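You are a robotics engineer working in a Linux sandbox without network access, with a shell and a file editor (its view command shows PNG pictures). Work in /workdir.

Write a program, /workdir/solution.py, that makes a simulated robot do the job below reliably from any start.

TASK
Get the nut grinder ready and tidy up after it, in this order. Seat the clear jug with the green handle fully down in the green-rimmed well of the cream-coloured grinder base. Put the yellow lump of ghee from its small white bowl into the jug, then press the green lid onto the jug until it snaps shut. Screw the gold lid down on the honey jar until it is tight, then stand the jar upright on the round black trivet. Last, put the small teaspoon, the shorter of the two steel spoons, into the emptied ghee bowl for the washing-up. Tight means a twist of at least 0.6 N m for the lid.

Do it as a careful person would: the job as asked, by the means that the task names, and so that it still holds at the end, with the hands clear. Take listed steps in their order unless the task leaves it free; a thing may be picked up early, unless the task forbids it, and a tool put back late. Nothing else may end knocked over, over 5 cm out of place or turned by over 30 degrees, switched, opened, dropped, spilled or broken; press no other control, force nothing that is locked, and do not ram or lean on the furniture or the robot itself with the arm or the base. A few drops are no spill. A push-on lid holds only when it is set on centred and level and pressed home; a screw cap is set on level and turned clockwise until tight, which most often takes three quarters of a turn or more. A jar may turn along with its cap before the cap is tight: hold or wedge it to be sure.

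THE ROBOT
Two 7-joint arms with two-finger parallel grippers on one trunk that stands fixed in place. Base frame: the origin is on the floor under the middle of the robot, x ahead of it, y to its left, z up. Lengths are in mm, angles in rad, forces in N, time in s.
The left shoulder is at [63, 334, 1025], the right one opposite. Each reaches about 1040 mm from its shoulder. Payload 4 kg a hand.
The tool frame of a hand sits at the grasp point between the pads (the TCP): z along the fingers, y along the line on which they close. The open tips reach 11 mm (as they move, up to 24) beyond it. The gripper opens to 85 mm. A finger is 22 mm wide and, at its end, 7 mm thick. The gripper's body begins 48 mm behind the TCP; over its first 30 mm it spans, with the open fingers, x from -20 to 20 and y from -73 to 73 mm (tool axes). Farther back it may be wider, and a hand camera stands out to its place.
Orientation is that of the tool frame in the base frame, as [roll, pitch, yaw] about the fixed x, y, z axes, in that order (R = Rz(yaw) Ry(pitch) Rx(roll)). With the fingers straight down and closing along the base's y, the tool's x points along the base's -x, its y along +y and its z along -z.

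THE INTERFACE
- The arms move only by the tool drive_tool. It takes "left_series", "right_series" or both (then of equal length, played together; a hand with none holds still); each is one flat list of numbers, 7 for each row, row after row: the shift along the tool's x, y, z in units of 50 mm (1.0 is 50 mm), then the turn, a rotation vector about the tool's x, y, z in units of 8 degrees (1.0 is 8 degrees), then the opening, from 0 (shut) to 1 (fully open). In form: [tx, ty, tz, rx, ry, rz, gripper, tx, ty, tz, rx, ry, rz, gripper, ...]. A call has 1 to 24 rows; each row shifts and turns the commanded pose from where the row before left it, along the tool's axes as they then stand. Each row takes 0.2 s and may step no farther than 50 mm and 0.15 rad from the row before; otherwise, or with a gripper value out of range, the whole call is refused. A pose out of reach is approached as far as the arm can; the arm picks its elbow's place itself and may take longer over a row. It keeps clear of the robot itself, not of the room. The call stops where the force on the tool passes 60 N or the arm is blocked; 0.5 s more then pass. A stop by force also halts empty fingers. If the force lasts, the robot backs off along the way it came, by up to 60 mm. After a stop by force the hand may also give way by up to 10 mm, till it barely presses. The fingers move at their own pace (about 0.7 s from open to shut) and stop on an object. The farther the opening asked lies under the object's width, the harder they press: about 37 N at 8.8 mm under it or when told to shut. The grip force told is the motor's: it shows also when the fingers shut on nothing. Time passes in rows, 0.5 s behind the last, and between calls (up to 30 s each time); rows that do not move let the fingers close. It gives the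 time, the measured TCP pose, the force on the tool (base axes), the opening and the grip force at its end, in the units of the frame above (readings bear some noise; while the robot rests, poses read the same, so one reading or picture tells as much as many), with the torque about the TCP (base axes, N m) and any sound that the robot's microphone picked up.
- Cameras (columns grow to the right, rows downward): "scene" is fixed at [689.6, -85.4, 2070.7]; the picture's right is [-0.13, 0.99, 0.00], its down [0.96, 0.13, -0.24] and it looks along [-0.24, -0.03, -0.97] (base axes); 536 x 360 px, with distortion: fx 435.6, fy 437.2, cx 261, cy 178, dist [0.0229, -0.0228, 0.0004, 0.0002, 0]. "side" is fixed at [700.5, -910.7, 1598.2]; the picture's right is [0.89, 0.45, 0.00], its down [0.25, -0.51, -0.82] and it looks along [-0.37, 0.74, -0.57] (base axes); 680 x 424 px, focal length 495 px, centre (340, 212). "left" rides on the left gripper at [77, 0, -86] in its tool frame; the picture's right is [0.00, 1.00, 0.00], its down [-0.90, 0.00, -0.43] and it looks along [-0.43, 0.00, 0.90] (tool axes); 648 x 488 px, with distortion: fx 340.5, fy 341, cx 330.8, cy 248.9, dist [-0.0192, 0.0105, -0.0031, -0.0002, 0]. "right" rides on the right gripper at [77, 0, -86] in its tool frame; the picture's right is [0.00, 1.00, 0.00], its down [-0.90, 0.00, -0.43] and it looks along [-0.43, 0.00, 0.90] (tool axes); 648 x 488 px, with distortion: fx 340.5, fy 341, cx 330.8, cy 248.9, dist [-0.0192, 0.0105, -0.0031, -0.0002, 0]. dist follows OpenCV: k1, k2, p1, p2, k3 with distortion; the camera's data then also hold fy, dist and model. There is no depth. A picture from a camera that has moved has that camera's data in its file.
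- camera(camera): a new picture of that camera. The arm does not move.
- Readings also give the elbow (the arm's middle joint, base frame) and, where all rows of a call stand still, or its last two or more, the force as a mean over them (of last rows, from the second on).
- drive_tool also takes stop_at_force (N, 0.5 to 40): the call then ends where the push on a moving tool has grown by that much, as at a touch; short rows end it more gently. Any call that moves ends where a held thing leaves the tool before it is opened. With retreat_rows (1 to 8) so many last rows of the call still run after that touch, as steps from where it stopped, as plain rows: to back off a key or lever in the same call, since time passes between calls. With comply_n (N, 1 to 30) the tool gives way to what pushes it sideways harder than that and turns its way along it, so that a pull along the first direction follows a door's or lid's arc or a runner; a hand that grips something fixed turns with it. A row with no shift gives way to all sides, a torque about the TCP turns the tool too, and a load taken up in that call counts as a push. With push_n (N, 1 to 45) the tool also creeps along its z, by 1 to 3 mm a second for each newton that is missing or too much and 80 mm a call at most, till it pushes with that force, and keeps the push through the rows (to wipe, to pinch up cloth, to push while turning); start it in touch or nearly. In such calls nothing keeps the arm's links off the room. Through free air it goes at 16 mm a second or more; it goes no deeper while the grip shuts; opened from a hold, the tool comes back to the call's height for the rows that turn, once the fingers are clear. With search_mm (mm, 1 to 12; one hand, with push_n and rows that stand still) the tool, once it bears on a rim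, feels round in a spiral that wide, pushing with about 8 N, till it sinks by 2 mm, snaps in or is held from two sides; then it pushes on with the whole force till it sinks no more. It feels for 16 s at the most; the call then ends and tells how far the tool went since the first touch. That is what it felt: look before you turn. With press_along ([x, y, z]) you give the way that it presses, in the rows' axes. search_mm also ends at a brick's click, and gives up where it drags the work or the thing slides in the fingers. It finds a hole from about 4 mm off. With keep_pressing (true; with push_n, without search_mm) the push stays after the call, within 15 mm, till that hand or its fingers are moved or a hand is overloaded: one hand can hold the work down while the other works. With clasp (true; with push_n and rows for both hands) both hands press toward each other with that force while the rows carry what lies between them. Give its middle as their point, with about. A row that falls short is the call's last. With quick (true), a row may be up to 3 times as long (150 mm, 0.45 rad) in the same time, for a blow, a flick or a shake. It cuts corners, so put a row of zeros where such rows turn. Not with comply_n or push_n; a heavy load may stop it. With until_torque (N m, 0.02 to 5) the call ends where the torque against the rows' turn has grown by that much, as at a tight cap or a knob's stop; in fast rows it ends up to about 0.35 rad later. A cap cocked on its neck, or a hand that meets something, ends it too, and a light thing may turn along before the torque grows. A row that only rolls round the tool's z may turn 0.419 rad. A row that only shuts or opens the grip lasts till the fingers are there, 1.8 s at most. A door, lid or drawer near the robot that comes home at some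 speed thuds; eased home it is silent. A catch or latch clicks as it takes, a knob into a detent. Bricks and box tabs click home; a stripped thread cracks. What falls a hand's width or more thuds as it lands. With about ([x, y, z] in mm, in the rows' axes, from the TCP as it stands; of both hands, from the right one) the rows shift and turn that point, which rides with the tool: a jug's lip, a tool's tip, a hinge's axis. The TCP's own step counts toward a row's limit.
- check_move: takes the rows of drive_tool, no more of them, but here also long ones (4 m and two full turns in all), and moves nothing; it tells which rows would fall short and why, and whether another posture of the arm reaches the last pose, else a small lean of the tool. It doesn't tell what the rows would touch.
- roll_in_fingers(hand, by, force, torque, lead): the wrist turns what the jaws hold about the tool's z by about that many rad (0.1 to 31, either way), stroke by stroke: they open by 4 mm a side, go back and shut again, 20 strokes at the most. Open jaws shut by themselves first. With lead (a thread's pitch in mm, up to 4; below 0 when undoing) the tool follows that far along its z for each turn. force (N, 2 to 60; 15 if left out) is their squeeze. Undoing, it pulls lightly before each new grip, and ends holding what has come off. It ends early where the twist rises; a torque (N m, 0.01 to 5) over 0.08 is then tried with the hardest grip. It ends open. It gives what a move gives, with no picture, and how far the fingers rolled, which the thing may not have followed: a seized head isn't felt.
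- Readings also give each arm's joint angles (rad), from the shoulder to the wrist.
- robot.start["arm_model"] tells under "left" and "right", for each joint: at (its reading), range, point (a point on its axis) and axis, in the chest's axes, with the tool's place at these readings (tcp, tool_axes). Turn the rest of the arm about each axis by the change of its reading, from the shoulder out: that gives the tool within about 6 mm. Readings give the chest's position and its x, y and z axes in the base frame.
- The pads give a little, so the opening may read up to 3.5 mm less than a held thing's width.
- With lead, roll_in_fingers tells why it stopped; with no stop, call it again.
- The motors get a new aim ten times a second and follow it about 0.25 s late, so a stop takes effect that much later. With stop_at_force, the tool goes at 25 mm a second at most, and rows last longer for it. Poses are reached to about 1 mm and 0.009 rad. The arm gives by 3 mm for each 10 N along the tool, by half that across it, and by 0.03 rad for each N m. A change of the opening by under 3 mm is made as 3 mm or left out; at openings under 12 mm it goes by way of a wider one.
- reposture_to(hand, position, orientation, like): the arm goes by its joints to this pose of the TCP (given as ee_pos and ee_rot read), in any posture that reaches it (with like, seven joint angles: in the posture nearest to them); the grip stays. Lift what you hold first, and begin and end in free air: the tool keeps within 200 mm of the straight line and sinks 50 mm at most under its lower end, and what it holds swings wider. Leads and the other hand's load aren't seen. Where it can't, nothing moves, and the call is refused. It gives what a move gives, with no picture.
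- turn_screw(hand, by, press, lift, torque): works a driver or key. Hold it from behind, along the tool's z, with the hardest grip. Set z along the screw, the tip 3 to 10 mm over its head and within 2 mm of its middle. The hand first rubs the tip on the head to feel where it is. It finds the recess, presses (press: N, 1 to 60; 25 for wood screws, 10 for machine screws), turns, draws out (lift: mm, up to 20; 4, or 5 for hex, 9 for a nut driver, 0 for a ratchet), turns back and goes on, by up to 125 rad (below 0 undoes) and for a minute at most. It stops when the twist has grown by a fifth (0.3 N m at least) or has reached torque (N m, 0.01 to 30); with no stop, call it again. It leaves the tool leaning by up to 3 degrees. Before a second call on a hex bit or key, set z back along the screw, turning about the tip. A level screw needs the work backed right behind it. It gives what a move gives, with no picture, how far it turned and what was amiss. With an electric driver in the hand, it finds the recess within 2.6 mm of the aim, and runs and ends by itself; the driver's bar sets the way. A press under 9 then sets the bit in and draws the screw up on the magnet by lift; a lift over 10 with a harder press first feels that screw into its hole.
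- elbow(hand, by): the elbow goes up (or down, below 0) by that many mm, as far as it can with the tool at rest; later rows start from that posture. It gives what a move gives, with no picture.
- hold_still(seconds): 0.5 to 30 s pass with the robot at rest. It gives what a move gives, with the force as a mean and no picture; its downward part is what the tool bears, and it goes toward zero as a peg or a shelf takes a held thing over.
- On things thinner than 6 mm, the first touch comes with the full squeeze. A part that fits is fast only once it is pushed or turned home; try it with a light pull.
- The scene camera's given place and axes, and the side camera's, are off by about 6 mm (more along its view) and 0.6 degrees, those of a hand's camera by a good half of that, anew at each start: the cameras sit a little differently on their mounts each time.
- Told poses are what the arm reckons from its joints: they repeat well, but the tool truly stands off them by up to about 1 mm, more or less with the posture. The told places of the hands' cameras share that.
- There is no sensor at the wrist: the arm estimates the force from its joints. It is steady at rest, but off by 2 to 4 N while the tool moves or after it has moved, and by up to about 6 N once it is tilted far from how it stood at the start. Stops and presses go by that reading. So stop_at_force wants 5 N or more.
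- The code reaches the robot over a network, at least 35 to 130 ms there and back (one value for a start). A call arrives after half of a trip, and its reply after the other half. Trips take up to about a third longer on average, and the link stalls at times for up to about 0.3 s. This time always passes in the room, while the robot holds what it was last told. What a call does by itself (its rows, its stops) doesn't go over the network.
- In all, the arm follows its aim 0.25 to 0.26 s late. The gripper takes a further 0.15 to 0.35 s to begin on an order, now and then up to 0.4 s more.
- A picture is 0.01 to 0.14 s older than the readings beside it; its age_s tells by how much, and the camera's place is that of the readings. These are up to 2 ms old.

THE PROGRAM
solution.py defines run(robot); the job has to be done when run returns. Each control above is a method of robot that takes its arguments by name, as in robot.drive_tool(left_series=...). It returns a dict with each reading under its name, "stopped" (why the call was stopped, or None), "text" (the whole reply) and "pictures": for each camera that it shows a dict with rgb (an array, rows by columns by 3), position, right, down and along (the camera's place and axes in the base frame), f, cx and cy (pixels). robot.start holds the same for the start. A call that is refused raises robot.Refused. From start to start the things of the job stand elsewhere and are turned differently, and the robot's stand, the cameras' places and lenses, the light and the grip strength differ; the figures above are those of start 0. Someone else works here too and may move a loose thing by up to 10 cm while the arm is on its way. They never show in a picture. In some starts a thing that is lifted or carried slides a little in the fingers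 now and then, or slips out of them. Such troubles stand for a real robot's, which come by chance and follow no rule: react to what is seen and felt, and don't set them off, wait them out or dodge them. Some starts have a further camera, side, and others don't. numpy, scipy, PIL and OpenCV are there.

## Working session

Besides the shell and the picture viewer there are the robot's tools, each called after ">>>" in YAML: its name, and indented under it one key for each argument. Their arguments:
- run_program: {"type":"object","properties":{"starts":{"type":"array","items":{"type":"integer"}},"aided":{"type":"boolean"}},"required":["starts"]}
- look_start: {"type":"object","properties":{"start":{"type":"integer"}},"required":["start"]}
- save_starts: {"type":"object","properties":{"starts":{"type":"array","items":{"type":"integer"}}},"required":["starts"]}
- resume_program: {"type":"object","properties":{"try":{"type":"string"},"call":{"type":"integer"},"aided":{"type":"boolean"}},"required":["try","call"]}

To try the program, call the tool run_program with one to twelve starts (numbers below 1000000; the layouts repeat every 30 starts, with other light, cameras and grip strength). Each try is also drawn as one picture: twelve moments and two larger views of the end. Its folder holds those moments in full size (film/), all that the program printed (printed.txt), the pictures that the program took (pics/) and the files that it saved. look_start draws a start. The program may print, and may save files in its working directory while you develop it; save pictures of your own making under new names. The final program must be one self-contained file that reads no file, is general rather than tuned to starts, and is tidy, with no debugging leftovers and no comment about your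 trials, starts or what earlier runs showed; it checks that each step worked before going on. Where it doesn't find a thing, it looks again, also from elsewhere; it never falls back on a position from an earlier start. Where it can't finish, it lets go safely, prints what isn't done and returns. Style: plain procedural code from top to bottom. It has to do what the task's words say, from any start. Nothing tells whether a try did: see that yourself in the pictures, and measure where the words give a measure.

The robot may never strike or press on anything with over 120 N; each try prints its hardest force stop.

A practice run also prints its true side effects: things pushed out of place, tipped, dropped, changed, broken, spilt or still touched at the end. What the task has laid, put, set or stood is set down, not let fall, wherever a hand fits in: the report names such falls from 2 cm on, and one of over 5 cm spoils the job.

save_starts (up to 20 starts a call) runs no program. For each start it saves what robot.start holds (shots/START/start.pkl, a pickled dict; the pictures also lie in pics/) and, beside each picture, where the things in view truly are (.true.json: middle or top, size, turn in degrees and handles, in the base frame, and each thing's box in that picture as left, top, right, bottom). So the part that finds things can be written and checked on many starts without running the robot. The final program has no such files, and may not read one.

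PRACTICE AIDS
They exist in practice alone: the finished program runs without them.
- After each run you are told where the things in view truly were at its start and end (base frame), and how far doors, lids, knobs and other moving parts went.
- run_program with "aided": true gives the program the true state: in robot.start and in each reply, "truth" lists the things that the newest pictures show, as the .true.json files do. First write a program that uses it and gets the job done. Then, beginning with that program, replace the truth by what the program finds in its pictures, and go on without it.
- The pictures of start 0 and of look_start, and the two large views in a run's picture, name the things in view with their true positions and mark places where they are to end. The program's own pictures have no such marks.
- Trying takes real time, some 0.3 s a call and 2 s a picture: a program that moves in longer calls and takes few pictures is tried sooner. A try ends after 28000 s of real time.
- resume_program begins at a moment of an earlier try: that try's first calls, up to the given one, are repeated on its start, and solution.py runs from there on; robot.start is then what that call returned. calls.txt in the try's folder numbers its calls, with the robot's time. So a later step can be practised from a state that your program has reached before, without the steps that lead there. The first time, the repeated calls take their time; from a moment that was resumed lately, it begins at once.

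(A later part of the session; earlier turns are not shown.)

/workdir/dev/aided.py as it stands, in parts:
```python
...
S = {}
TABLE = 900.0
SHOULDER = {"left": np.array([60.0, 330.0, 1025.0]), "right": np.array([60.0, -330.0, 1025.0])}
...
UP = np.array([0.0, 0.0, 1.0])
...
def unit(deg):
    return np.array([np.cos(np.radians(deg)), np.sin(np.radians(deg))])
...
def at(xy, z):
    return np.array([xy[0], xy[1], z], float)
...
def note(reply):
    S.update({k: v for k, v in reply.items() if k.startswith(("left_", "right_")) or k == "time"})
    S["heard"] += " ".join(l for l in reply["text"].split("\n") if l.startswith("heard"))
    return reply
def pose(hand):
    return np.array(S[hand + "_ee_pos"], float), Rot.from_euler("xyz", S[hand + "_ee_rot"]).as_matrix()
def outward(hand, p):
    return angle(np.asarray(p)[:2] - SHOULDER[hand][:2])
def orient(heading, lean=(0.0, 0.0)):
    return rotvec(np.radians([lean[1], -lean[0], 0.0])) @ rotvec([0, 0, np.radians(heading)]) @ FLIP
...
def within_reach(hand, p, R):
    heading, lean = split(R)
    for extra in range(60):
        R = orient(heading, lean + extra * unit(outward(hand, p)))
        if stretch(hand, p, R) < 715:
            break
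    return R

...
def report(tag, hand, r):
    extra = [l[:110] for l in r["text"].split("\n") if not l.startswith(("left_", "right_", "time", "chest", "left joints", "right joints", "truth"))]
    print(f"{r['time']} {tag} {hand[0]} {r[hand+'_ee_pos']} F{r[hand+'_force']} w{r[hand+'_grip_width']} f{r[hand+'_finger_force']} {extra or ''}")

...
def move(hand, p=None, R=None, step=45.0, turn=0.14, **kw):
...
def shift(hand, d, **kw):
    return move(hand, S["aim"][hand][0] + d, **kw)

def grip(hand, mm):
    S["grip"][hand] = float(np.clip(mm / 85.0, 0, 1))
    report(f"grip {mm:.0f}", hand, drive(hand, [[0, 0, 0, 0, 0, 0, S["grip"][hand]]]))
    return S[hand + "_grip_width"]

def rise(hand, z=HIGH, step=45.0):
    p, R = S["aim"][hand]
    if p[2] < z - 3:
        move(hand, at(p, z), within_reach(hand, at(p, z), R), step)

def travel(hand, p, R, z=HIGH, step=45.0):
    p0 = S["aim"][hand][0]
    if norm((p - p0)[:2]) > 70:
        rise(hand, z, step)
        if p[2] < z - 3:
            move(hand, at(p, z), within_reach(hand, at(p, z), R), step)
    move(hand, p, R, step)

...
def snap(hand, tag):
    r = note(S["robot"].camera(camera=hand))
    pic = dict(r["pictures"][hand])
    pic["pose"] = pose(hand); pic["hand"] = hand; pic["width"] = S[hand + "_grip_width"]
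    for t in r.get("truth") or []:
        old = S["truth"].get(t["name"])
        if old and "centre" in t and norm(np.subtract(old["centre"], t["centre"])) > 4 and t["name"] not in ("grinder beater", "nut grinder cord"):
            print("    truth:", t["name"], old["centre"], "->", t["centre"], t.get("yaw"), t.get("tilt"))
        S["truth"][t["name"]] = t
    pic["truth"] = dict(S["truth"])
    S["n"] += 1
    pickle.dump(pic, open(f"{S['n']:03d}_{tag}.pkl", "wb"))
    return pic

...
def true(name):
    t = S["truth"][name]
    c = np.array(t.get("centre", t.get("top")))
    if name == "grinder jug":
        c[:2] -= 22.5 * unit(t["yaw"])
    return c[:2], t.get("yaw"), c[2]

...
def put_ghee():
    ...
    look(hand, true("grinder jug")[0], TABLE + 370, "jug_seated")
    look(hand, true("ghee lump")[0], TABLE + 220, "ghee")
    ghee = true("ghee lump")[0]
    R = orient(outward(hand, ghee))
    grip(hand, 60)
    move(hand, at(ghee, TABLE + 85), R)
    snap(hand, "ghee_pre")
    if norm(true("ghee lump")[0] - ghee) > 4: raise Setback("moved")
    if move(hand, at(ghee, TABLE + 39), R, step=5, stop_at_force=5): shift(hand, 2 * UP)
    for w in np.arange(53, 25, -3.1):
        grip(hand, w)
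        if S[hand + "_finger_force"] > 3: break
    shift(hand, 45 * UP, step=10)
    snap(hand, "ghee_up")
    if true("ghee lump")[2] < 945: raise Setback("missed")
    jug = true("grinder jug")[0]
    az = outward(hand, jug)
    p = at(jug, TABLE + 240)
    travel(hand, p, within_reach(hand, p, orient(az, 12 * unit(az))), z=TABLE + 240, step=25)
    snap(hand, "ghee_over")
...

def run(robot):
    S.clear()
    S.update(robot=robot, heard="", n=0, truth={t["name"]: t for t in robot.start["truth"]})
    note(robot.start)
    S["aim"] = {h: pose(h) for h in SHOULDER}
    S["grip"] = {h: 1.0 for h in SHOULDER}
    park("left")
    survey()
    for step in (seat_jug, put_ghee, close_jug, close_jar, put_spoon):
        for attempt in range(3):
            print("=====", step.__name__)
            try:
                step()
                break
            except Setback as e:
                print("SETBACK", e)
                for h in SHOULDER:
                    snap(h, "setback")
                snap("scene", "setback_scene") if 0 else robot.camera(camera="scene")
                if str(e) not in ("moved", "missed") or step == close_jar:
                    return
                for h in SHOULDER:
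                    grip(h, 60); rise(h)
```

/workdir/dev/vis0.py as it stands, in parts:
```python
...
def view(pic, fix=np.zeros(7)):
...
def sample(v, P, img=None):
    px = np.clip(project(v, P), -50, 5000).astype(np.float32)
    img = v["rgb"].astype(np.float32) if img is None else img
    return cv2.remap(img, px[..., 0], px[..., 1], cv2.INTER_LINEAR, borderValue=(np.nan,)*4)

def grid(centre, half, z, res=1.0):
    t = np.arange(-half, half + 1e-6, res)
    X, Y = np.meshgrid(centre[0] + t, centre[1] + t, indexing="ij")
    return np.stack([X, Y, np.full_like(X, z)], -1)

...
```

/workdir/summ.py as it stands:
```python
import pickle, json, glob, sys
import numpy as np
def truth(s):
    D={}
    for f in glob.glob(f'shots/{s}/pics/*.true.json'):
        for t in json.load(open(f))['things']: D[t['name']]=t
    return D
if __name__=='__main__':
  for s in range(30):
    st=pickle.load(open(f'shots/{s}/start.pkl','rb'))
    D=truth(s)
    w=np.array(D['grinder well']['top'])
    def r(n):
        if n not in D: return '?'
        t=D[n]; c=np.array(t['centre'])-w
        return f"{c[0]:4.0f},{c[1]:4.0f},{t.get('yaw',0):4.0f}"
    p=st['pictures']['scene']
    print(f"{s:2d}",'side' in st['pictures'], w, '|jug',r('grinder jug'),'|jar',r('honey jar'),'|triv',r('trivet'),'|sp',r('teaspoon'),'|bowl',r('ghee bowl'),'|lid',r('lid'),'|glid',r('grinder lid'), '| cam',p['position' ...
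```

View /workdir/m0.png

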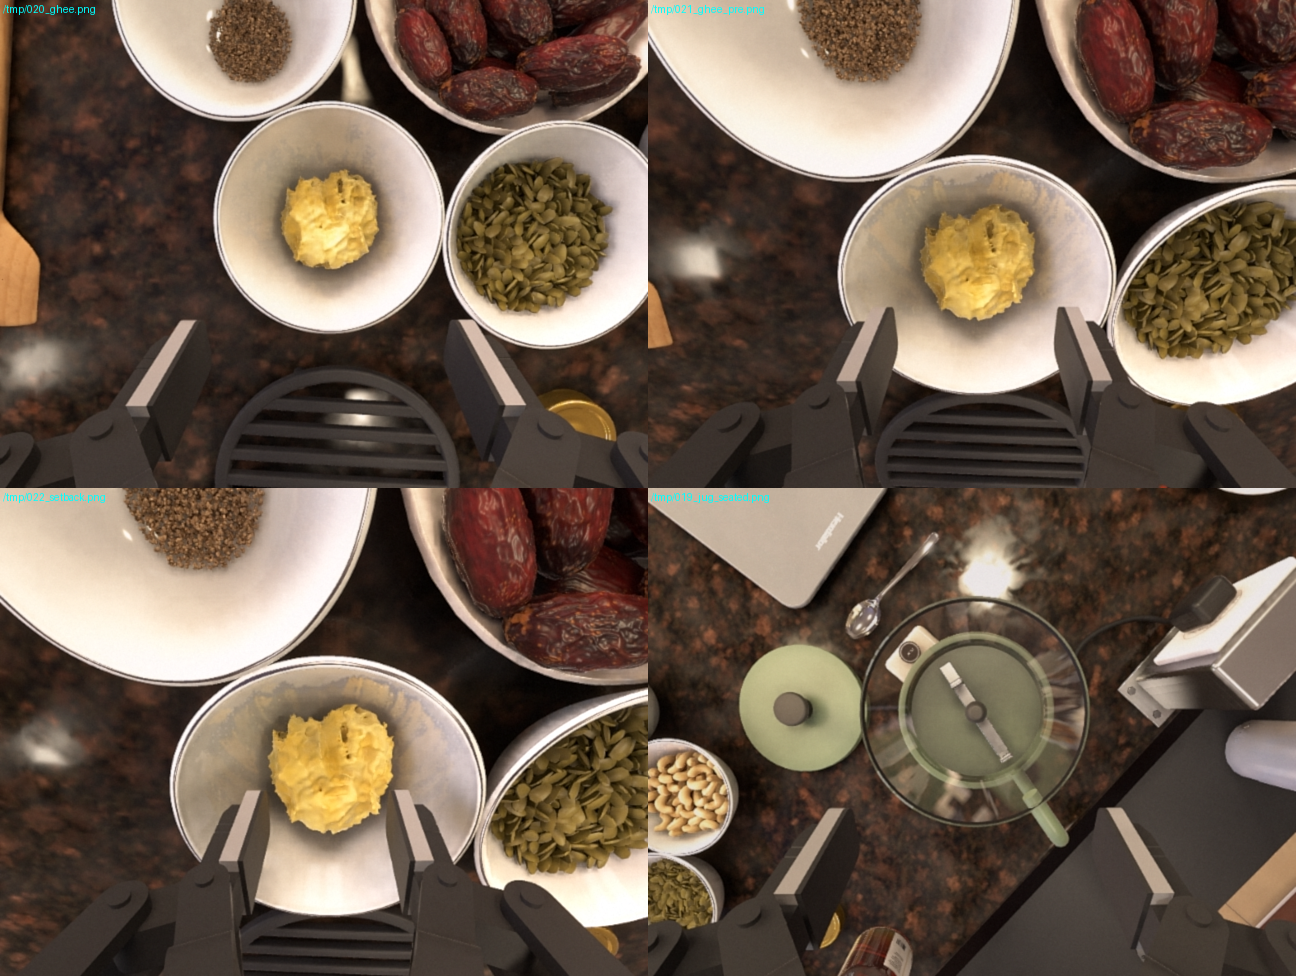

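```bash
cd /workdir; python - <<'E'
s=open('dev/aided.py').read()
s=s.replace('''"left joints", "right joints", "truth"))]''','''"left joints", "right joints", "truth", "head"))]''')
s=s.replace('''not in ("grinder beater", "nut grinder cord")''','''not in ("grinder beater", "nut grinder cord", "date")''')
s=s.replace('''    if move(hand, at(ghee, TABLE + 39), R, step=5, stop_at_force=5): shift(hand, 2 * UP)
    for w in np.arange(53, 25, -3.1):
        grip(hand, w)
        if S[hand + "_finger_force"] > 3: break''','''    if move(hand, at(ghee, TABLE + 33), R, step=5, stop_at_force=5): shift(hand, 2 * UP)
    for w in np.arange(53, 25, -3.1):
        grip(hand, w)
        if S[hand + "_finger_force"] > 4: break''')
open('dev/aided.py','w').write(s)
i=s.index('def run(robot)')
t=s[:i]+'''
def run(robot):
    S.clear()
    S.update(robot=robot, heard="", n=0, truth={t["name"]: t for t in robot.start["truth"]})
    note(robot.start)
    S["aim"] = {h: pose(h) for h in SHOULDER}
    S["grip"] = {h: S[h+"_grip_width"]/85.2 for h in SHOULDER}
    hand="left"
    ghee=np.array([534.,385.])
    R = orient(outward(hand, ghee))
    if move(hand, at(ghee, TABLE + 22), R, step=4, stop_at_force=5): shift(hand, 3 * UP)
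    snap(hand,"down")
    for w in np.arange(53, 25, -3.1):
        grip(hand, w)
        if S[hand + "_finger_force"] > 4: break
    snap(hand,"grip")
    shift(hand, 45 * UP, step=10)
    snap(hand,"up")
    shift(hand, 145 * UP, step=30)
    snap(hand,"up2")
    for k in range(6):
        w-=3.1
        grip(hand,w)
    snap(hand,"squeezed")
'''
open('solution.py','w').write(t)
E
```

```text
(no output)
```

>>> resume_program:
  try: "011_start3"
  call: 61
  aided: true

```text
start 3: the program crashed; ended at 109 s after 10 calls; force stops 0; side effects: none; picture: runs/012_start3/film.png
truly, at the start (base frame, mm): grinder jug middle [491.0, -292.0, 955.0], turned 4.0 degrees; grinder well top [430.0, -90.0, 973.0], turned 90.0 degrees; ghee lump middle [534.0, 385.0, 919.0]; honey jar middle [327.0, 194.0, 948.0], turned -82.0 degrees; trivet middle [365.0, 360.0, 909.0], turned 93.0 degrees; teaspoon middle [580.0, -130.0, 907.0], turned 90.0 degrees; ghee bowl middle [535.0, 385.0, 925.0], turned 90.0 degrees; nut grinder middle [443.0, -90.0, 944.0], turned 90.0 degrees; nut grinder plug middle [337.0, -280.0, 978.0], turned 90.0 degrees; lid middle [410.0, 210.0, 907.0], turned 90.0 degrees; pulse key middle [519.0, -90.0, 931.0], slid to -0.0 (shut 0.0, open 2.0); nut grinder cord middle [372.0, -228.0, 910.0]; pumpkin seed bowl middle [540.0, 269.0, 925.0], turned 90.0 degrees; grinder beater middle [472.0, -293.0, 916.0], turned to 0.0 degrees (shut 0.0, open 360.0); grinder lid middle [570.0, 30.0, 918.0], turned 90.0 degrees; cashew bowl middle [596.0, 168.0, 925.0], turned 90.0 degrees
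truly, at the end (base frame, mm): grinder jug middle [409.0, -85.0, 1029.0], turned 166.0 degrees; grinder well top [430.0, -90.0, 973.0], turned 90.0 degrees; ghee lump middle [534.0, 385.0, 918.0]; honey jar middle [327.0, 194.0, 948.0], turned -82.0 degrees; trivet middle [365.0, 360.0, 909.0], turned 93.0 degrees; teaspoon middle [580.0, -130.0, 907.0], turned 90.0 degrees; ghee bowl middle [534.0, 385.0, 925.0], turned 90.0 degrees; date middle [629.0, 347.0, 937.0], turned 35.0 degrees; date middle [607.0, 313.0, 941.0], turned 90.0 degrees; pumpkin seed bowl middle [540.0, 269.0, 925.0], turned 90.0 degrees; cardamom bowl middle [636.0, 442.0, 925.0], turned 90.0 degrees; date middle [621.0, 305.0, 923.0], turned 74.0 degrees; date middle [643.0, 330.0, 934.0], turned 32.0 degrees; date middle [663.0, 352.0, 922.0], turned 11.0 degrees; date middle [652.0, 331.0, 915.0], turned 0.0 degrees; date middle [624.0, 279.0, 947.0], turned 87.0 degrees
truly, parts that move: pulse key slides from 0 (shut) to 2 (open) mm: -0 at the start, -0 to -0 on the way, -0 at the end; grinder beater turns from 0 (shut) to 360 (open) degrees: 0 at the start, -0.4 to 0 on the way, -0.4 at the end
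100.5 move l [533.2, 384.6, 937.5] F[1.5, 1.4, 2.7] w60.0 f0.2 ['stopped in row 14 (left hand): the force on the tool changed by as much as was asked; the commanded pose now l']
101.2 move l [534.0, 384.7, 940.7] F[0.1, 1.1, -0.4] w60.5 f0.1 
102.6 grip 53 l [533.9, 384.7, 940.7] F[0.1, 1.2, -0.4] w53.1 f0.1 
103.9 grip 50 l [533.9, 384.7, 940.8] F[0.4, 1.3, -0.2] w50.4 f1.0 
104.9 grip 47 l [534.0, 384.9, 941.2] F[0.5, 1.3, 1.0] w46.5 f2.8 
106.1 grip 44 l [534.1, 384.9, 941.2] F[0.4, 1.5, 2.3] w44.4 f3.5 
107.3 grip 41 l [534.4, 385.2, 942.9] F[-0.1, 1.5, 4.8] w37.3 f14.5 
108.5 move l [534.3, 384.9, 964.3] F[-0.5, -0.2, 0.3] w40.7 f0.1 ['stopped in row 3 (left hand): the held thing left the tool; the commanded pose is now the measured one']
Traceback (most recent call last):
  File "solution.py", line 433, in run
    shift(hand, 45 * UP, step=10)
    ~~~~~^^^^^^^^^^^^^^^^^^^^^^^^
  File "solution.py", line 102, in shift
    return move(hand, S["aim"][hand][0] + d, **kw)
  File "solution.py", line 94, in move
    raise Setback(r["stopped"])
<run_path>.Setback: stopped in row 3 (left hand): the held thing left the tool; the commanded pose is now the measured one
```

```bash
cd /workdir; python - <<'E'
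from summ import truth
import numpy as np
for s in range(0,30,3):
    D=truth(s); g=D['ghee lump']; b=np.array(D['ghee bowl']['centre'])
    print(s, np.array(g['centre'])-b, (np.array(g['corners'])-b).tolist(), g['top_z'])
E
python - <<'E'
import sys; sys.path.insert(0,'/workdir/dev')
from vis0 import *
p=pickle.load(open('/workdir/runs/011_start3/020_ghee.pkl','rb'))
v=view(p)
G=grid((534,385),45,918,0.25)
g=np.nan_to_num(sample(v,G))
hsv=cv2.cvtColor(g.astype(np.uint8),cv2.COLOR_RGB2HSV)
m=(hsv[...,1]>110)&(hsv[...,2]>90)
n,l,st,c=cv2.connectedComponentsWithStats(m.astype(np.uint8)); k=1+st[1:,4].argmax()
P=G[l==k][:,:2]
for a in range(0,180,10):
    u=np.array([np.cos(np.radians(a)),np.sin(np.radians(a))]); d=P@u
    print(a, round(d.max()-d.min(),1), end=' | ')
cv2.imwrite('/workdir/m0.png',cv2.resize(g.astype(np.uint8)[...,::-1],None,fx=2,fy=2))
E
grep -h -i -n "grip\|ghee" runs/00[5-8]_start0/printed.txt | cut -c1-170 | head -50
```

```text
0 [-1.  0. -6.] [[-26.0, 11.0, -3.0], [-8.0, -27.0, -9.0], [26.0, -17.0, -9.0], [9.0, 26.0, -8.0]] 937.0
3 [-1.  0. -6.] [[-26.0, 11.0, -3.0], [-8.0, -27.0, -9.0], [26.0, -17.0, -9.0], [9.0, 26.0, -8.0]] 937.0
6 [-1.  0. -6.] [[-26.0, 11.0, -3.0], [-8.0, -27.0, -9.0], [26.0, -17.0, -9.0], [9.0, 26.0, -8.0]] 937.0
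9 [-1.  1. -6.] [[-26.0, 12.0, -3.0], [-8.0, -27.0, -9.0], [26.0, -17.0, -9.0], [9.0, 26.0, -8.0]] 937.0
12 [-1.  0. -6.] [[-26.0, 11.0, -3.0], [-8.0, -27.0, -9.0], [26.0, -17.0, -9.0], [9.0, 26.0, -8.0]] 937.0
15 [-1.  0. -6.] [[-26.0, 11.0, -3.0], [-8.0, -27.0, -9.0], [26.0, -17.0, -9.0], [9.0, 26.0, -8.0]] 937.0
18 [-1.  0. -6.] [[-26.0, 11.0, -3.0], [-8.0, -27.0, -9.0], [26.0, -17.0, -9.0], [9.0, 26.0, -8.0]] 937.0
21 [-1.  0. -6.] [[-26.0, 11.0, -3.0], [-8.0, -27.0, -9.0], [26.0, -17.0, -9.0], [9.0, 26.0, -8.0]] 937.0
24 [-1.  0. -6.] [[-26.0, 11.0, -3.0], [-8.0, -27.0, -9.0], [26.0, -17.0, -9.0], [9.0, 26.0, -8.0]] 937.0
27 [-1.  0. -6.] [[-26.0, 11.0, -3.0], [-8.0, -27.0, -9.0], [26.0, -17.0, -9.0], [9.0, 26.0, -8.0]] 937.0
0 60.2 | 10 59.2 | 20 57.7 | 30 58.6 | 40 59.5 | 50 60.8 | 60 61.4 | 70 60.5 | 80 59.8 | 90 59.5 | 100 58.8 | 110 59.9 | 120 60.5 | 130 62.8 | 140 64.0 | 150 64.0 | 160 62.9 | 170 61.9 | 23:grip 30 right p [509.8, -399.5, 1050.2] F [-1.0, 0.0, 0.7] M [0.26, -0.07, -0.3] w 30.4 ff 0.1 t 32.0 stop None []
25:grip 0 right p [511.1, -399.7, 997.5] F [-0.8, -0.2, 0.6] M [0.28, -0.15, -0.25] w 3.6 ff 32.7 t 34.6 stop None []
33:grip 25 right p [420.8, -190.2, 1071.8] F [-1.3, 0.0, -0.3] M [0.2, -0.32, -0.16] w 24.8 ff 0.2 t 43.3 stop None []
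39:grip 62 left p [585.2, 285.1, 1049.8] F [0.1, -0.2, -0.4] M [-0.02, 0.0, -0.12] w 62.4 ff 0.0 t 55.4 stop None []
43:grip 56 left p [585.3, 284.9, 940.1] F [-0.6, 0.3, -1.2] M [-0.03, -0.14, -0.01] w 56.4 ff 0.1 t 61.1 stop None []
44:grip 53 left p [585.3, 284.8, 940.1] F [-0.5, 0.1, -1.1] M [-0.01, -0.13, 0.0] w 53.2 ff 0.2 t 62.4 stop None []
45:grip 50 left p [585.3, 284.9, 940.1] F [-0.4, 0.2, -1.0] M [0.0, -0.13, -0.01] w 50.4 ff 0.7 t 63.7 stop None []
46:grip 47 left p [585.3, 284.9, 940.5] F [-1.0, 0.5, -0.5] M [-0.01, -0.21, -0.01] w 48.0 ff 1.8 t 65.0 stop None []
47:grip 44 left p [585.4, 284.9, 940.5] F [-1.0, 0.4, 0.8] M [-0.02, -0.19, -0.01] w 45.2 ff 4.5 t 66.2 stop None []
48:{'name': 'ghee lump', 'centre': [584.0, 284.0, 918.0], 'corners': [[558.0, 296.0, 922.0], [576.0, 257.0, 916.0], [611.0, 266.0, 915.0], [594.0, 309.0, 916.0]], 'top_z'
50:{'name': 'ghee lump', 'centre': [583.0, 284.0, 1026.0], 'corners': [[558.0, 295.0, 1031.0], [576.0, 257.0, 1024.0], [610.0, 266.0, 1020.0], [594.0, 309.0, 1024.0]], 't
3:  TRUTH ghee lump {'centre': [483.0, -197.0, 1112.0], 'top_z': 1127.0}
6:  TRUTH ghee lump {'centre': [481.0, -193.0, 1026.0], 'top_z': 1043.0}
9:grip 50 left p [480.1, -189.5, 1054.2] F [-0.1, -1.2, -0.3] M [0.13, -0.1, -0.1] w 48.0 ff 0.0 t 81.1 []
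10:  TRUTH ghee lump {'centre': [495.0, -175.0, 1005.0], 'top_z': 1030.0}
12:grip 56 left p [480.1, -189.5, 1054.2] F [0.1, -1.0, -0.3] M [0.15, -0.08, -0.1] w 48.4 ff 0.1 t 86.8 []
13:  TRUTH ghee lump {'centre': [495.0, -175.0, 1005.0], 'top_z': 1030.0}
16:  TRUTH ghee lump {'centre': [491.0, -178.0, 1084.0], 'top_z': 1112.0}
20:grip 60 right p [499.2, -300.0, 1180.2] F [-0.7, 0.2, -0.1] M [0.29, -0.13, -0.2] w 60.0 ff 0.1 t 96.0 []
24:grip 0 right p [619.8, -69.3, 938.2] F [-1.0, -0.4, -0.5] M [0.15, -0.19, -0.21] w 33.2 ff 36.3 t 103.4 []
3:  TRUTH ghee lump {'centre': [483.0, -197.0, 1112.0], 'top_z': 1127.0}
6:grip 52 left p [480.1, -189.7, 1060.6] F [-0.1, -0.3, 0.3] M [0.08, -0.05, 0.06] w 52.4 ff 0.0 t 78.6 []
7:  TRUTH ghee lump {'centre': [510.0, -167.0, 1006.0], 'top_z': 1034.0}
10:grip 52 left p [479.9, -190.0, 1070.5] F [0.5, -0.7, -0.2] M [0.08, 0.06, -0.12] w 52.4 ff 0.1 t 80.4 []
13:grip 56 left p [480.0, -189.7, 1069.5] F [-0.1, -1.0, 0.1] M [0.09, -0.02, -0.11] w 56.4 ff 0.0 t 84.5 []
16:grip 48 left p [479.4, -189.7, 1069.7] F [0.8, -1.4, -0.3] M [0.12, 0.11, -0.09] w 48.4 ff 0.0 t 88.5 []
19:grip 40 left p [479.9, -190.0, 1070.0] F [-0.4, -0.2, -1.0] M [-0.07, -0.11, -0.18] w 40.4 ff 0.1 t 92.8 []
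21:grip 30 left p [480.0, -190.1, 1045.7] F [-0.5, 0.1, 0.2] M [0.03, -0.11, -0.01] w 30.4 ff 0.0 t 96.9 []
23:  TRUTH ghee lump {'centre': [505.0, -163.0, 1005.0], 'top_z': 1034.0}
27:grip 60 right p [500.0, -299.7, 1179.8] F [-0.5, 0.0, 0.6] M [0.11, -0.09, -0.02] w 60.0 ff 0.1 t 104.8 []
31:grip 0 right p [619.8, -69.6, 938.9] F [-0.8, -2.4, 0.0] M [0.62, -0.03, -0.04] w 33.2 ff 36.7 t 112.0 []
50:grip 60 right p [479.7, -190.2, 1114.2] F [-0.5, 0.1, -1.2] M [0.3, -0.08, -0.01] w 60.8 ff 0.2 t 128.7 []
55:  TRUTH ghee lump {'centre': [505.0, -162.0, 1005.0], 'top_z': 1033.0}
1:grip 85 left p [399.7, 199.8, 1200.2] F [0.1, 0.0, -1.0] M [-0.06, -0.02, -0.08] w 85.2 ff 0.0 t 132.9 []
4:grip 76 right p [400.3, -100.0, 1200.0] F [-0.5, -0.5, -0.9] M [0.27, -0.19, -0.07] w 76.8 ff 0.0 t 137.8 []
8:grip 0 right p [459.8, 109.7, 922.0] F [-1.3, -1.3, -0.5] M [0.41, -0.23, -0.06] w 58.8 ff 36.4 t 145.1 []
19:grip 0 left p [484.8, -22.9, 948.7] F [1.1, -2.9, -2.5] M [-0.42, -0.05, -0.05] w 68.8 ff 36.6 t 161.1 []
```

View /workdir/m0.png

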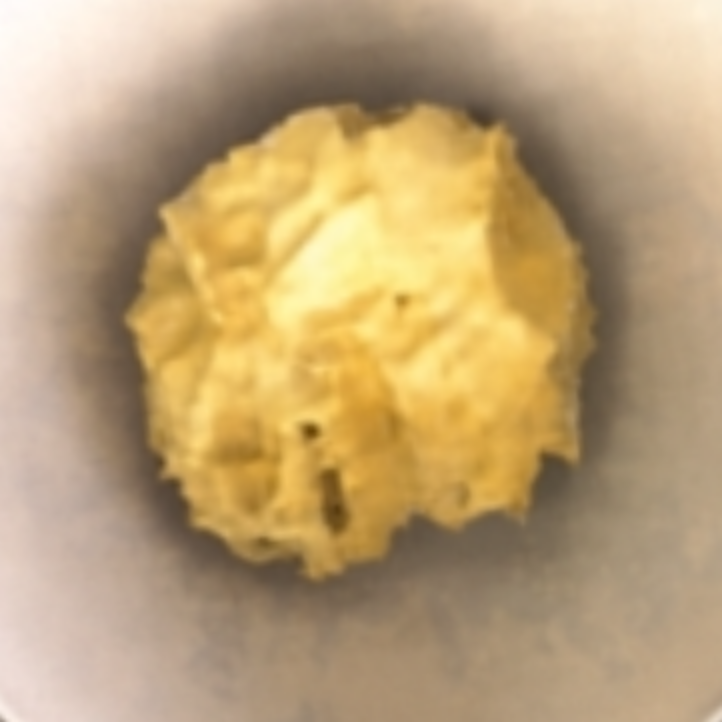

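```bash
cd /workdir; cat > dev/mk.py <<'E'
import sys
s=open('/workdir/dev/aided.py').read()
i=s.index('def run(robot)')
t=s[:i]+'''
def run(robot):
    S.clear()
    S.update(robot=robot, heard="", n=0, truth={t["name"]: t for t in robot.start["truth"]})
    note(robot.start)
    S["aim"] = {h: pose(h) for h in SHOULDER}
    S["grip"] = {h: S[h+"_grip_width"]/85.2 for h in SHOULDER}
'''+''.join('    '+l for l in sys.stdin)
open('/workdir/solution.py','w').write(t)
E
python dev/mk.py <<'E'
hand="left"
def tr():
    snap(hand,"x"); t=S["truth"]["ghee lump"]; print("     ghee",t["centre"],t.get("corners"))
for k,(dh,ws) in enumerate([(0,(53,50,47,44)),(0,(53,50,47,44)),(90,(53,50,47,44))]):
    ghee=true("ghee lump")[0]
    R = orient(outward(hand, ghee)+dh)
    grip(hand,58)
    move(hand, at(ghee, TABLE + 60), R)
    if move(hand, at(ghee, TABLE + 25), R, step=4, stop_at_force=5): shift(hand, 1 * UP)
    for w in ws: grip(hand, w)
    tr()
    try:
        for d in (5,5,10,20):
            shift(hand, d * UP, step=5); tr()
        shift(hand, -40*UP, step=5, stop_at_force=5)
    except Setback as e:
        print("SETBACK"); tr()
grip(hand,58)
E
```

```text
(no output)
```

>>> resume_program:
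  try: "011_start3"
  call: 61
  aided: true

```text
start 3: the program ran to its end; ended at 149 s after 48 calls; force stops 0; side effects: none; picture: runs/013_start3/film.png
truly, at the start (base frame, mm): grinder jug middle [491.0, -292.0, 955.0], turned 4.0 degrees; grinder well top [430.0, -90.0, 973.0], turned 90.0 degrees; ghee lump middle [534.0, 385.0, 919.0]; honey jar middle [327.0, 194.0, 948.0], turned -82.0 degrees; trivet middle [365.0, 360.0, 909.0], turned 93.0 degrees; teaspoon middle [580.0, -130.0, 907.0], turned 90.0 degrees; ghee bowl middle [535.0, 385.0, 925.0], turned 90.0 degrees; nut grinder middle [443.0, -90.0, 944.0], turned 90.0 degrees; nut grinder plug middle [337.0, -280.0, 978.0], turned 90.0 degrees; lid middle [410.0, 210.0, 907.0], turned 90.0 degrees; pulse key middle [519.0, -90.0, 931.0], slid to -0.0 (shut 0.0, open 2.0); nut grinder cord middle [372.0, -228.0, 910.0]; pumpkin seed bowl middle [540.0, 269.0, 925.0], turned 90.0 degrees; grinder beater middle [472.0, -293.0, 916.0], turned to 0.0 degrees (shut 0.0, open 360.0); grinder lid middle [570.0, 30.0, 918.0], turned 90.0 degrees; cashew bowl middle [596.0, 168.0, 925.0], turned 90.0 degrees
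truly, at the end (base frame, mm): grinder jug middle [409.0, -85.0, 1029.0], turned 166.0 degrees; ghee lump middle [534.0, 386.0, 919.0]; honey jar middle [327.0, 194.0, 948.0], turned -82.0 degrees; trivet middle [365.0, 360.0, 909.0], turned 93.0 degrees; teaspoon middle [580.0, -130.0, 907.0], turned 90.0 degrees; ghee bowl middle [534.0, 385.0, 925.0], turned 90.0 degrees; date middle [629.0, 347.0, 937.0], turned 35.0 degrees; date middle [607.0, 313.0, 941.0], turned 90.0 degrees; pumpkin seed bowl middle [540.0, 269.0, 925.0], turned 90.0 degrees; cardamom bowl middle [636.0, 442.0, 925.0], turned 90.0 degrees; date middle [621.0, 305.0, 923.0], turned 74.0 degrees; date middle [643.0, 330.0, 934.0], turned 32.0 degrees; date middle [652.0, 331.0, 915.0], turned 0.0 degrees; date middle [663.0, 352.0, 922.0], turned 11.0 degrees; date middle [624.0, 279.0, 947.0], turned 87.0 degrees; date middle [654.0, 305.0, 933.0], turned 42.0 degrees
truly, parts that move: pulse key slides from 0 (shut) to 2 (open) mm: -0 at the start, -0 to -0 on the way, -0 at the end; grinder beater turns from 0 (shut) to 360 (open) degrees: 0 at the start, 0 to 0 on the way, 0 at the end
0, 385.0, 919.0] [[508.0, 396.0, 923.0], [519.0, 362.0, 921.0], [562.0, 369.0, 916.0], [556.0, 405.0, 921.0]]
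126.7 move l [533.9, 385.0, 977.4] F[0.0, -0.6, -0.8] w44.4 f0.1 
     ghee [534.0, 385.0, 919.0] [[508.0, 396.0, 923.0], [519.0, 362.0, 921.0], [562.0, 369.0, 916.0], [556.0, 405.0, 921.0]]
128.1 move l [533.7, 384.8, 969.5] F[-1.2, -0.9, 0.2] w44.4 f0.0 ['stopped in row 3 (left hand): the force on the tool changed by as much as was asked; the commanded pose now li']
129.4 grip 58 l [533.7, 384.9, 969.5] F[-0.9, -0.9, 0.1] w58.4 f0.1 
132.4 move l [533.9, 385.3, 959.5] F[0.1, 0.2, 2.1] w58.4 f0.0 
134.7 move l [534.6, 385.0, 936.4] F[1.2, -1.6, 2.0] w58.4 f0.1 ['stopped in row 8 (left hand): the force on the tool changed by as much as was asked; the commanded pose now li']
135.5 move l [534.5, 385.3, 937.2] F[0.7, -1.7, 1.3] w58.4 f0.1 
136.7 grip 53 l [534.7, 385.3, 938.3] F[-0.1, -1.8, 2.5] w52.0 f2.6 
137.7 grip 50 l [534.7, 385.3, 938.0] F[-0.5, -1.7, 3.2] w49.9 f3.8 
138.9 grip 47 l [534.6, 385.1, 938.1] F[-0.5, -0.6, 4.9] w47.6 f4.9 
139.9 grip 44 l [534.9, 385.2, 938.0] F[0.1, -0.7, 5.0] w45.3 f5.9 
     ghee [534.0, 385.0, 919.0] [[512.0, 400.0, 920.0], [520.0, 361.0, 922.0], [562.0, 368.0, 915.0], [556.0, 405.0, 920.0]]
140.9 move l [534.3, 385.1, 941.7] F[0.4, -0.7, 0.4] w44.9 f3.5 
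     ghee [534.0, 385.0, 922.0] [[512.0, 400.0, 924.0], [520.0, 361.0, 925.0], [562.0, 368.0, 917.0], [556.0, 405.0, 923.0]]
141.8 move l [534.3, 385.1, 947.5] F[0.6, 0.7, -1.3] w44.4 f3.1 
    truth: ghee lump [534.0, 385.0, 922.0] -> [534.0, 385.0, 928.0] None None
     ghee [534.0, 385.0, 928.0] [[512.0, 400.0, 930.0], [520.0, 361.0, 930.0], [562.0, 368.0, 923.0], [556.0, 405.0, 929.0]]
142.9 move l [534.4, 384.8, 957.5] F[0.2, 1.7, -1.2] w44.4 f3.4 
    truth: ghee lump [534.0, 385.0, 928.0] -> [534.0, 385.0, 938.0] None None
     ghee [534.0, 385.0, 938.0] [[512.0, 400.0, 940.0], [520.0, 361.0, 940.0], [562.0, 368.0, 932.0], [556.0, 405.0, 938.0]]
144.4 move l [534.2, 384.9, 977.4] F[-1.3, -1.1, 0.2] w44.4 f3.5 
    truth: ghee lump [534.0, 385.0, 938.0] -> [534.0, 385.0, 957.0] None None
     ghee [534.0, 385.0, 957.0] [[512.0, 400.0, 960.0], [520.0, 361.0, 960.0], [562.0, 368.0, 952.0], [556.0, 405.0, 958.0]]
147.1 move l [534.2, 385.5, 939.0] F[-1.8, 1.6, 4.0] w44.4 f3.5 ['stopped in row 8 (left hand): the force on the tool changed by as much as was asked; the commanded pose now li']
148.5 grip 58 l [534.2, 385.5, 938.9] F[-1.7, 1.7, 2.6] w58.4 f0.0
```

```bash
cd /workdir; head -42 runs/013_start3/printed.txt | cut -c1-150
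```

```text
98.3 grip 58 l [533.5, 384.5, 985.3] F[0.1, -0.4, 1.5] w57.3 f0.1 
99.1 move l [534.4, 384.6, 960.4] F[0.1, 1.0, 2.9] w57.3 f0.1 
101.4 move l [534.7, 384.9, 935.7] F[0.0, 0.4, 3.2] w57.3 f0.1 ['stopped in row 8 (left hand): the force on the tool changed by as much as was asked; 
102.2 move l [534.5, 384.7, 936.7] F[0.0, 0.5, 2.1] w57.3 f0.1 
107.8 grip 53 l [534.3, 384.6, 936.7] F[0.0, 0.2, 2.7] w53.6 f0.9 
109.0 grip 50 l [534.3, 384.6, 937.2] F[0.2, -0.2, 3.1] w49.7 f3.5 
110.0 grip 47 l [534.2, 384.6, 937.3] F[0.5, -0.1, 3.5] w48.1 f4.4 
111.2 grip 44 l [534.4, 384.4, 937.6] F[0.7, 0.3, 4.3] w42.3 f10.7 
     ghee [534.0, 384.0, 919.0] [[508.0, 395.0, 923.0], [519.0, 361.0, 921.0], [563.0, 368.0, 916.0], [556.0, 404.0, 921.0]]
112.0 move l [534.2, 384.4, 942.1] F[-1.0, 0.1, 0.8] w44.4 f0.1 ['stopped in row 1 (left hand): the held thing left the tool; the commanded pose is no
SETBACK
     ghee [534.0, 385.0, 919.0] [[508.0, 396.0, 923.0], [519.0, 362.0, 921.0], [563.0, 369.0, 916.0], [556.0, 405.0, 921.0]]
113.4 grip 58 l [534.4, 384.3, 941.9] F[-0.9, 0.1, 0.9] w58.4 f0.0 
114.2 move l [533.5, 385.4, 959.9] F[0.2, 0.4, -0.2] w58.4 f0.0 
116.4 move l [534.9, 384.9, 936.1] F[2.1, 0.2, 3.1] w58.4 f0.1 ['stopped in row 8 (left hand): the force on the tool changed by as much as was asked; 
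117.3 move l [534.5, 384.9, 937.0] F[0.9, -0.9, 1.9] w58.4 f0.1 
118.3 grip 53 l [534.6, 384.9, 937.1] F[1.1, -0.8, 1.8] w53.6 f0.1 
119.6 grip 50 l [534.6, 384.9, 937.0] F[0.9, -0.7, 1.8] w50.4 f0.0 
120.9 grip 47 l [534.6, 384.9, 937.0] F[1.1, -0.8, 1.6] w47.6 f0.0 
122.2 grip 44 l [534.6, 384.9, 937.0] F[1.1, -1.0, 1.6] w44.4 f0.2 
     ghee [534.0, 385.0, 919.0] [[508.0, 396.0, 923.0], [519.0, 362.0, 921.0], [562.0, 369.0, 916.0], [556.0, 405.0, 921.0]]
123.1 move l [534.6, 385.2, 942.9] F[0.4, 1.5, -1.1] w44.4 f0.0 
     ghee [534.0, 385.0, 919.0] [[508.0, 396.0, 923.0], [519.0, 362.0, 921.0], [562.0, 369.0, 916.0], [556.0, 405.0, 921.0]]
124.1 move l [534.0, 384.8, 947.1] F[1.2, -1.1, -0.2] w44.4 f0.1 
     ghee [534.0, 385.0, 919.0] [[508.0, 396.0, 923.0], [519.0, 362.0, 921.0], [562.0, 369.0, 916.0], [556.0, 405.0, 921.0]]
125.2 move l [533.7, 385.0, 957.1] F[0.2, -0.1, -0.6] w44.4 f0.1 
     ghee [534.0, 385.0, 919.0] [[508.0, 396.0, 923.0], [519.0, 362.0, 921.0], [562.0, 369.0, 916.0], [556.0, 405.0, 921.0]]
126.7 move l [533.9, 385.0, 977.4] F[0.0, -0.6, -0.8] w44.4 f0.1 
     ghee [534.0, 385.0, 919.0] [[508.0, 396.0, 923.0], [519.0, 362.0, 921.0], [562.0, 369.0, 916.0], [556.0, 405.0, 921.0]]
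128.1 move l [533.7, 384.8, 969.5] F[-1.2, -0.9, 0.2] w44.4 f0.0 ['stopped in row 3 (left hand): the force on the tool changed by as much as was asked
129.4 grip 58 l [533.7, 384.9, 969.5] F[-0.9, -0.9, 0.1] w58.4 f0.1 
132.4 move l [533.9, 385.3, 959.5] F[0.1, 0.2, 2.1] w58.4 f0.0 
134.7 move l [534.6, 385.0, 936.4] F[1.2, -1.6, 2.0] w58.4 f0.1 ['stopped in row 8 (left hand): the force on the tool changed by as much as was asked;
135.5 move l [534.5, 385.3, 937.2] F[0.7, -1.7, 1.3] w58.4 f0.1 
136.7 grip 53 l [534.7, 385.3, 938.3] F[-0.1, -1.8, 2.5] w52.0 f2.6 
137.7 grip 50 l [534.7, 385.3, 938.0] F[-0.5, -1.7, 3.2] w49.9 f3.8 
138.9 grip 47 l [534.6, 385.1, 938.1] F[-0.5, -0.6, 4.9] w47.6 f4.9 
139.9 grip 44 l [534.9, 385.2, 938.0] F[0.1, -0.7, 5.0] w45.3 f5.9 
     ghee [534.0, 385.0, 919.0] [[512.0, 400.0, 920.0], [520.0, 361.0, 922.0], [562.0, 368.0, 915.0], [556.0, 405.0, 920.0]]
140.9 move l [534.3, 385.1, 941.7] F[0.4, -0.7, 0.4] w44.9 f3.5 
     ghee [534.0, 385.0, 922.0] [[512.0, 400.0, 924.0], [520.0, 361.0, 925.0], [562.0, 368.0, 917.0], [556.0, 405.0, 923.0]]
141.8 move l [534.3, 385.1, 947.5] F[0.6, 0.7, -1.3] w44.4 f3.1 
```

```bash
cd /workdir; python dev/mk.py <<'E'
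hand="left"
def tr():
    snap(hand,"x"); t=S["truth"]["ghee lump"]; print("     ghee",t["centre"],t.get("corners"),t.get("top_z"))
for k,dh in enumerate([0,0]):
    ghee=true("ghee lump")[0]
    R = orient(outward(hand, ghee)+dh)
    grip(hand,57)
    move(hand, at(ghee, TABLE + 50), R)
    move(hand, at(ghee, TABLE + 25), R, step=4, stop_at_force=5)
    for w in (53.5,50):
        grip(hand, w)
        shift(hand,-2.5*UP)
    shift(hand,1*UP)
    if S["left_finger_force"]<3.5: grip(hand,46.8)
    tr()
    try:
        for d in (10,30):
            shift(hand, d * UP, step=5); tr()
        note(robot.hold_still(seconds=10)); print(S["left_finger_force"],S["left_grip_width"]); tr()
        if k==0: shift(hand, -40*UP, step=5, stop_at_force=5)
    except Setback as e:
        print("SETBACK"); tr()
jug = true("grinder jug")[0]
az = outward(hand, jug)
p = at(jug, TABLE + 240)
travel(hand, p, within_reach(hand, p, orient(az, 12 * unit(az))), z=TABLE + 240, step=25)
tr()
p = at(jug, TABLE + 163)
R = within_reach(hand, p, orient(az))
move(hand, p + 25 * UP, within_reach(hand, p + 25 * UP, R), step=15)
tr()
grip(hand, 55)
tr()
rise(hand)
E
```

```text
(no output)
```

>>> resume_program:
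  try: "011_start3"
  call: 61
  aided: true

```text
start 3: the program ran to its end; ended at 160 s after 41 calls; force stops 0; side effects: none; picture: runs/014_start3/film.png
truly, at the start (base frame, mm): grinder jug middle [491.0, -292.0, 955.0], turned 4.0 degrees; grinder well top [430.0, -90.0, 973.0], turned 90.0 degrees; ghee lump middle [534.0, 385.0, 919.0]; honey jar middle [327.0, 194.0, 948.0], turned -82.0 degrees; trivet middle [365.0, 360.0, 909.0], turned 93.0 degrees; teaspoon middle [580.0, -130.0, 907.0], turned 90.0 degrees; ghee bowl middle [535.0, 385.0, 925.0], turned 90.0 degrees; nut grinder middle [443.0, -90.0, 944.0], turned 90.0 degrees; nut grinder plug middle [337.0, -280.0, 978.0], turned 90.0 degrees; lid middle [410.0, 210.0, 907.0], turned 90.0 degrees; pulse key middle [519.0, -90.0, 931.0], slid to -0.0 (shut 0.0, open 2.0); nut grinder cord middle [372.0, -228.0, 910.0]; pumpkin seed bowl middle [540.0, 269.0, 925.0], turned 90.0 degrees; grinder beater middle [472.0, -293.0, 916.0], turned to 0.0 degrees (shut 0.0, open 360.0); grinder lid middle [570.0, 30.0, 918.0], turned 90.0 degrees; cashew bowl middle [596.0, 168.0, 925.0], turned 90.0 degrees
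truly, at the end (base frame, mm): grinder jug middle [409.0, -85.0, 1029.0], turned 166.0 degrees; grinder well top [430.0, -90.0, 973.0], turned 90.0 degrees; ghee lump middle [430.0, -70.0, 1004.0]; honey jar middle [327.0, 194.0, 948.0], turned -82.0 degrees; trivet middle [365.0, 360.0, 909.0], turned 93.0 degrees; teaspoon middle [580.0, -130.0, 907.0], turned 90.0 degrees; ghee bowl middle [535.0, 385.0, 925.0], turned 90.0 degrees; grinder beater middle [428.0, -89.0, 990.0], turned to -0.4 degrees (shut 0.0, open 360.0); nut grinder middle [443.0, -90.0, 944.0], turned 90.0 degrees; pulse key middle [519.0, -90.0, 931.0], slid to -0.0 (shut 0.0, open 2.0); nut grinder plug middle [337.0, -280.0, 978.0], turned 90.0 degrees; nut grinder cord middle [372.0, -228.0, 910.0]; side plate middle [430.0, -500.0, 910.0], turned 90.0 degrees; grinder lid middle [570.0, 30.0, 918.0], turned 90.0 degrees; cashew bowl middle [596.0, 168.0, 925.0], turned 90.0 degrees; lid middle [410.0, 210.0, 907.0], turned 90.0 degrees
truly, parts that move: pulse key slides from 0 (shut) to 2 (open) mm: -0 at the start, -0 to -0 on the way, -0 at the end; grinder beater turns from 0 (shut) to 360 (open) degrees: 0 at the start, -0.4 to 0 on the way, -0.4 at the end
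, 950.2] F[-2.1, -0.2, 0.6] w56.8 f0.0 
127.6 move l [534.5, 384.5, 935.6] F[-0.1, -0.1, 3.0] w56.8 f0.0 ['stopped in row 6 (left hand): the force on the tool changed by as much as was asked; the commanded pose now li']
129.3 grip 54 l [534.3, 384.4, 935.6] F[-0.8, 0.1, 2.3] w53.6 f0.0 
130.1 move l [534.7, 384.8, 934.2] F[-1.1, 1.3, 3.9] w53.6 f0.0 
132.1 grip 50 l [534.4, 384.6, 933.5] F[0.0, 0.9, 3.1] w50.8 f0.0 
132.9 move l [534.4, 384.6, 933.3] F[-1.3, 0.6, 7.6] w50.8 f0.0 
133.8 move l [534.5, 384.6, 933.3] F[-0.9, 0.7, 6.3] w50.8 f0.1 
134.8 grip 47 l [534.9, 384.6, 933.2] F[-0.1, 0.4, 5.1] w46.0 f4.1 
    truth: ghee lump [534.0, 385.0, 957.0] -> [534.0, 385.0, 919.0] None None
     ghee [534.0, 385.0, 919.0] [[508.0, 395.0, 924.0], [520.0, 361.0, 922.0], [562.0, 369.0, 916.0], [555.0, 405.0, 920.0]] 939.0
135.9 move l [533.9, 385.3, 942.1] F[1.7, 0.4, 0.1] w45.5 f2.6 
    truth: ghee lump [534.0, 385.0, 919.0] -> [533.0, 386.0, 927.0] None None
     ghee [533.0, 386.0, 927.0] [[507.0, 396.0, 932.0], [518.0, 362.0, 931.0], [561.0, 369.0, 924.0], [554.0, 406.0, 928.0]] 947.0
137.8 move l [533.9, 384.4, 971.7] F[1.5, -0.2, -2.3] w45.5 f3.1 
    truth: ghee lump [533.0, 386.0, 927.0] -> [533.0, 385.0, 957.0] None None
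     ghee [533.0, 385.0, 957.0] [[507.0, 395.0, 961.0], [519.0, 361.0, 960.0], [561.0, 368.0, 954.0], [554.0, 405.0, 958.0]] 977.0
3.6 45.5
     ghee [533.0, 385.0, 957.0] [[507.0, 395.0, 961.0], [519.0, 361.0, 960.0], [561.0, 368.0, 954.0], [554.0, 405.0, 958.0]] 976.0
150.7 move l [534.4, 385.0, 1139.5] F[-0.5, 0.0, 0.3] w45.5 f3.0 
155.5 move l [430.3, -90.3, 1140.2] F[0.8, 0.4, -1.4] w45.5 f3.1 
    truth: ghee lump [533.0, 385.0, 957.0] -> [432.0, -91.0, 1126.0] None None
     ghee [432.0, -91.0, 1126.0] [[404.0, -93.0, 1126.0], [434.0, -124.0, 1128.0], [460.0, -97.0, 1132.0], [431.0, -65.0, 1128.0]] 1142.0
157.0 move l [430.9, -90.8, 1088.6] F[0.0, -1.1, 2.2] w45.5 f2.4 
    truth: ghee lump [432.0, -91.0, 1126.0] -> [431.0, -90.0, 1074.0] None None
     ghee [431.0, -90.0, 1074.0] [[403.0, -92.0, 1077.0], [433.0, -122.0, 1071.0], [459.0, -96.0, 1074.0], [425.0, -63.0, 1078.0]] 1093.0
158.3 grip 55 l [431.0, -90.7, 1088.8] F[0.2, -0.8, 2.3] w55.7 f0.2 
    truth: ghee lump [431.0, -90.0, 1074.0] -> [430.0, -70.0, 1004.0] None None
     ghee [430.0, -70.0, 1004.0] [[405.0, -78.0, 1012.0], [445.0, -87.0, 1012.0], [456.0, -63.0, 1004.0], [412.0, -51.0, 1004.0]] 1031.0
159.5 move l [430.2, -90.4, 1165.4] F[0.2, -0.2, 1.3] w55.7 f0.0
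```

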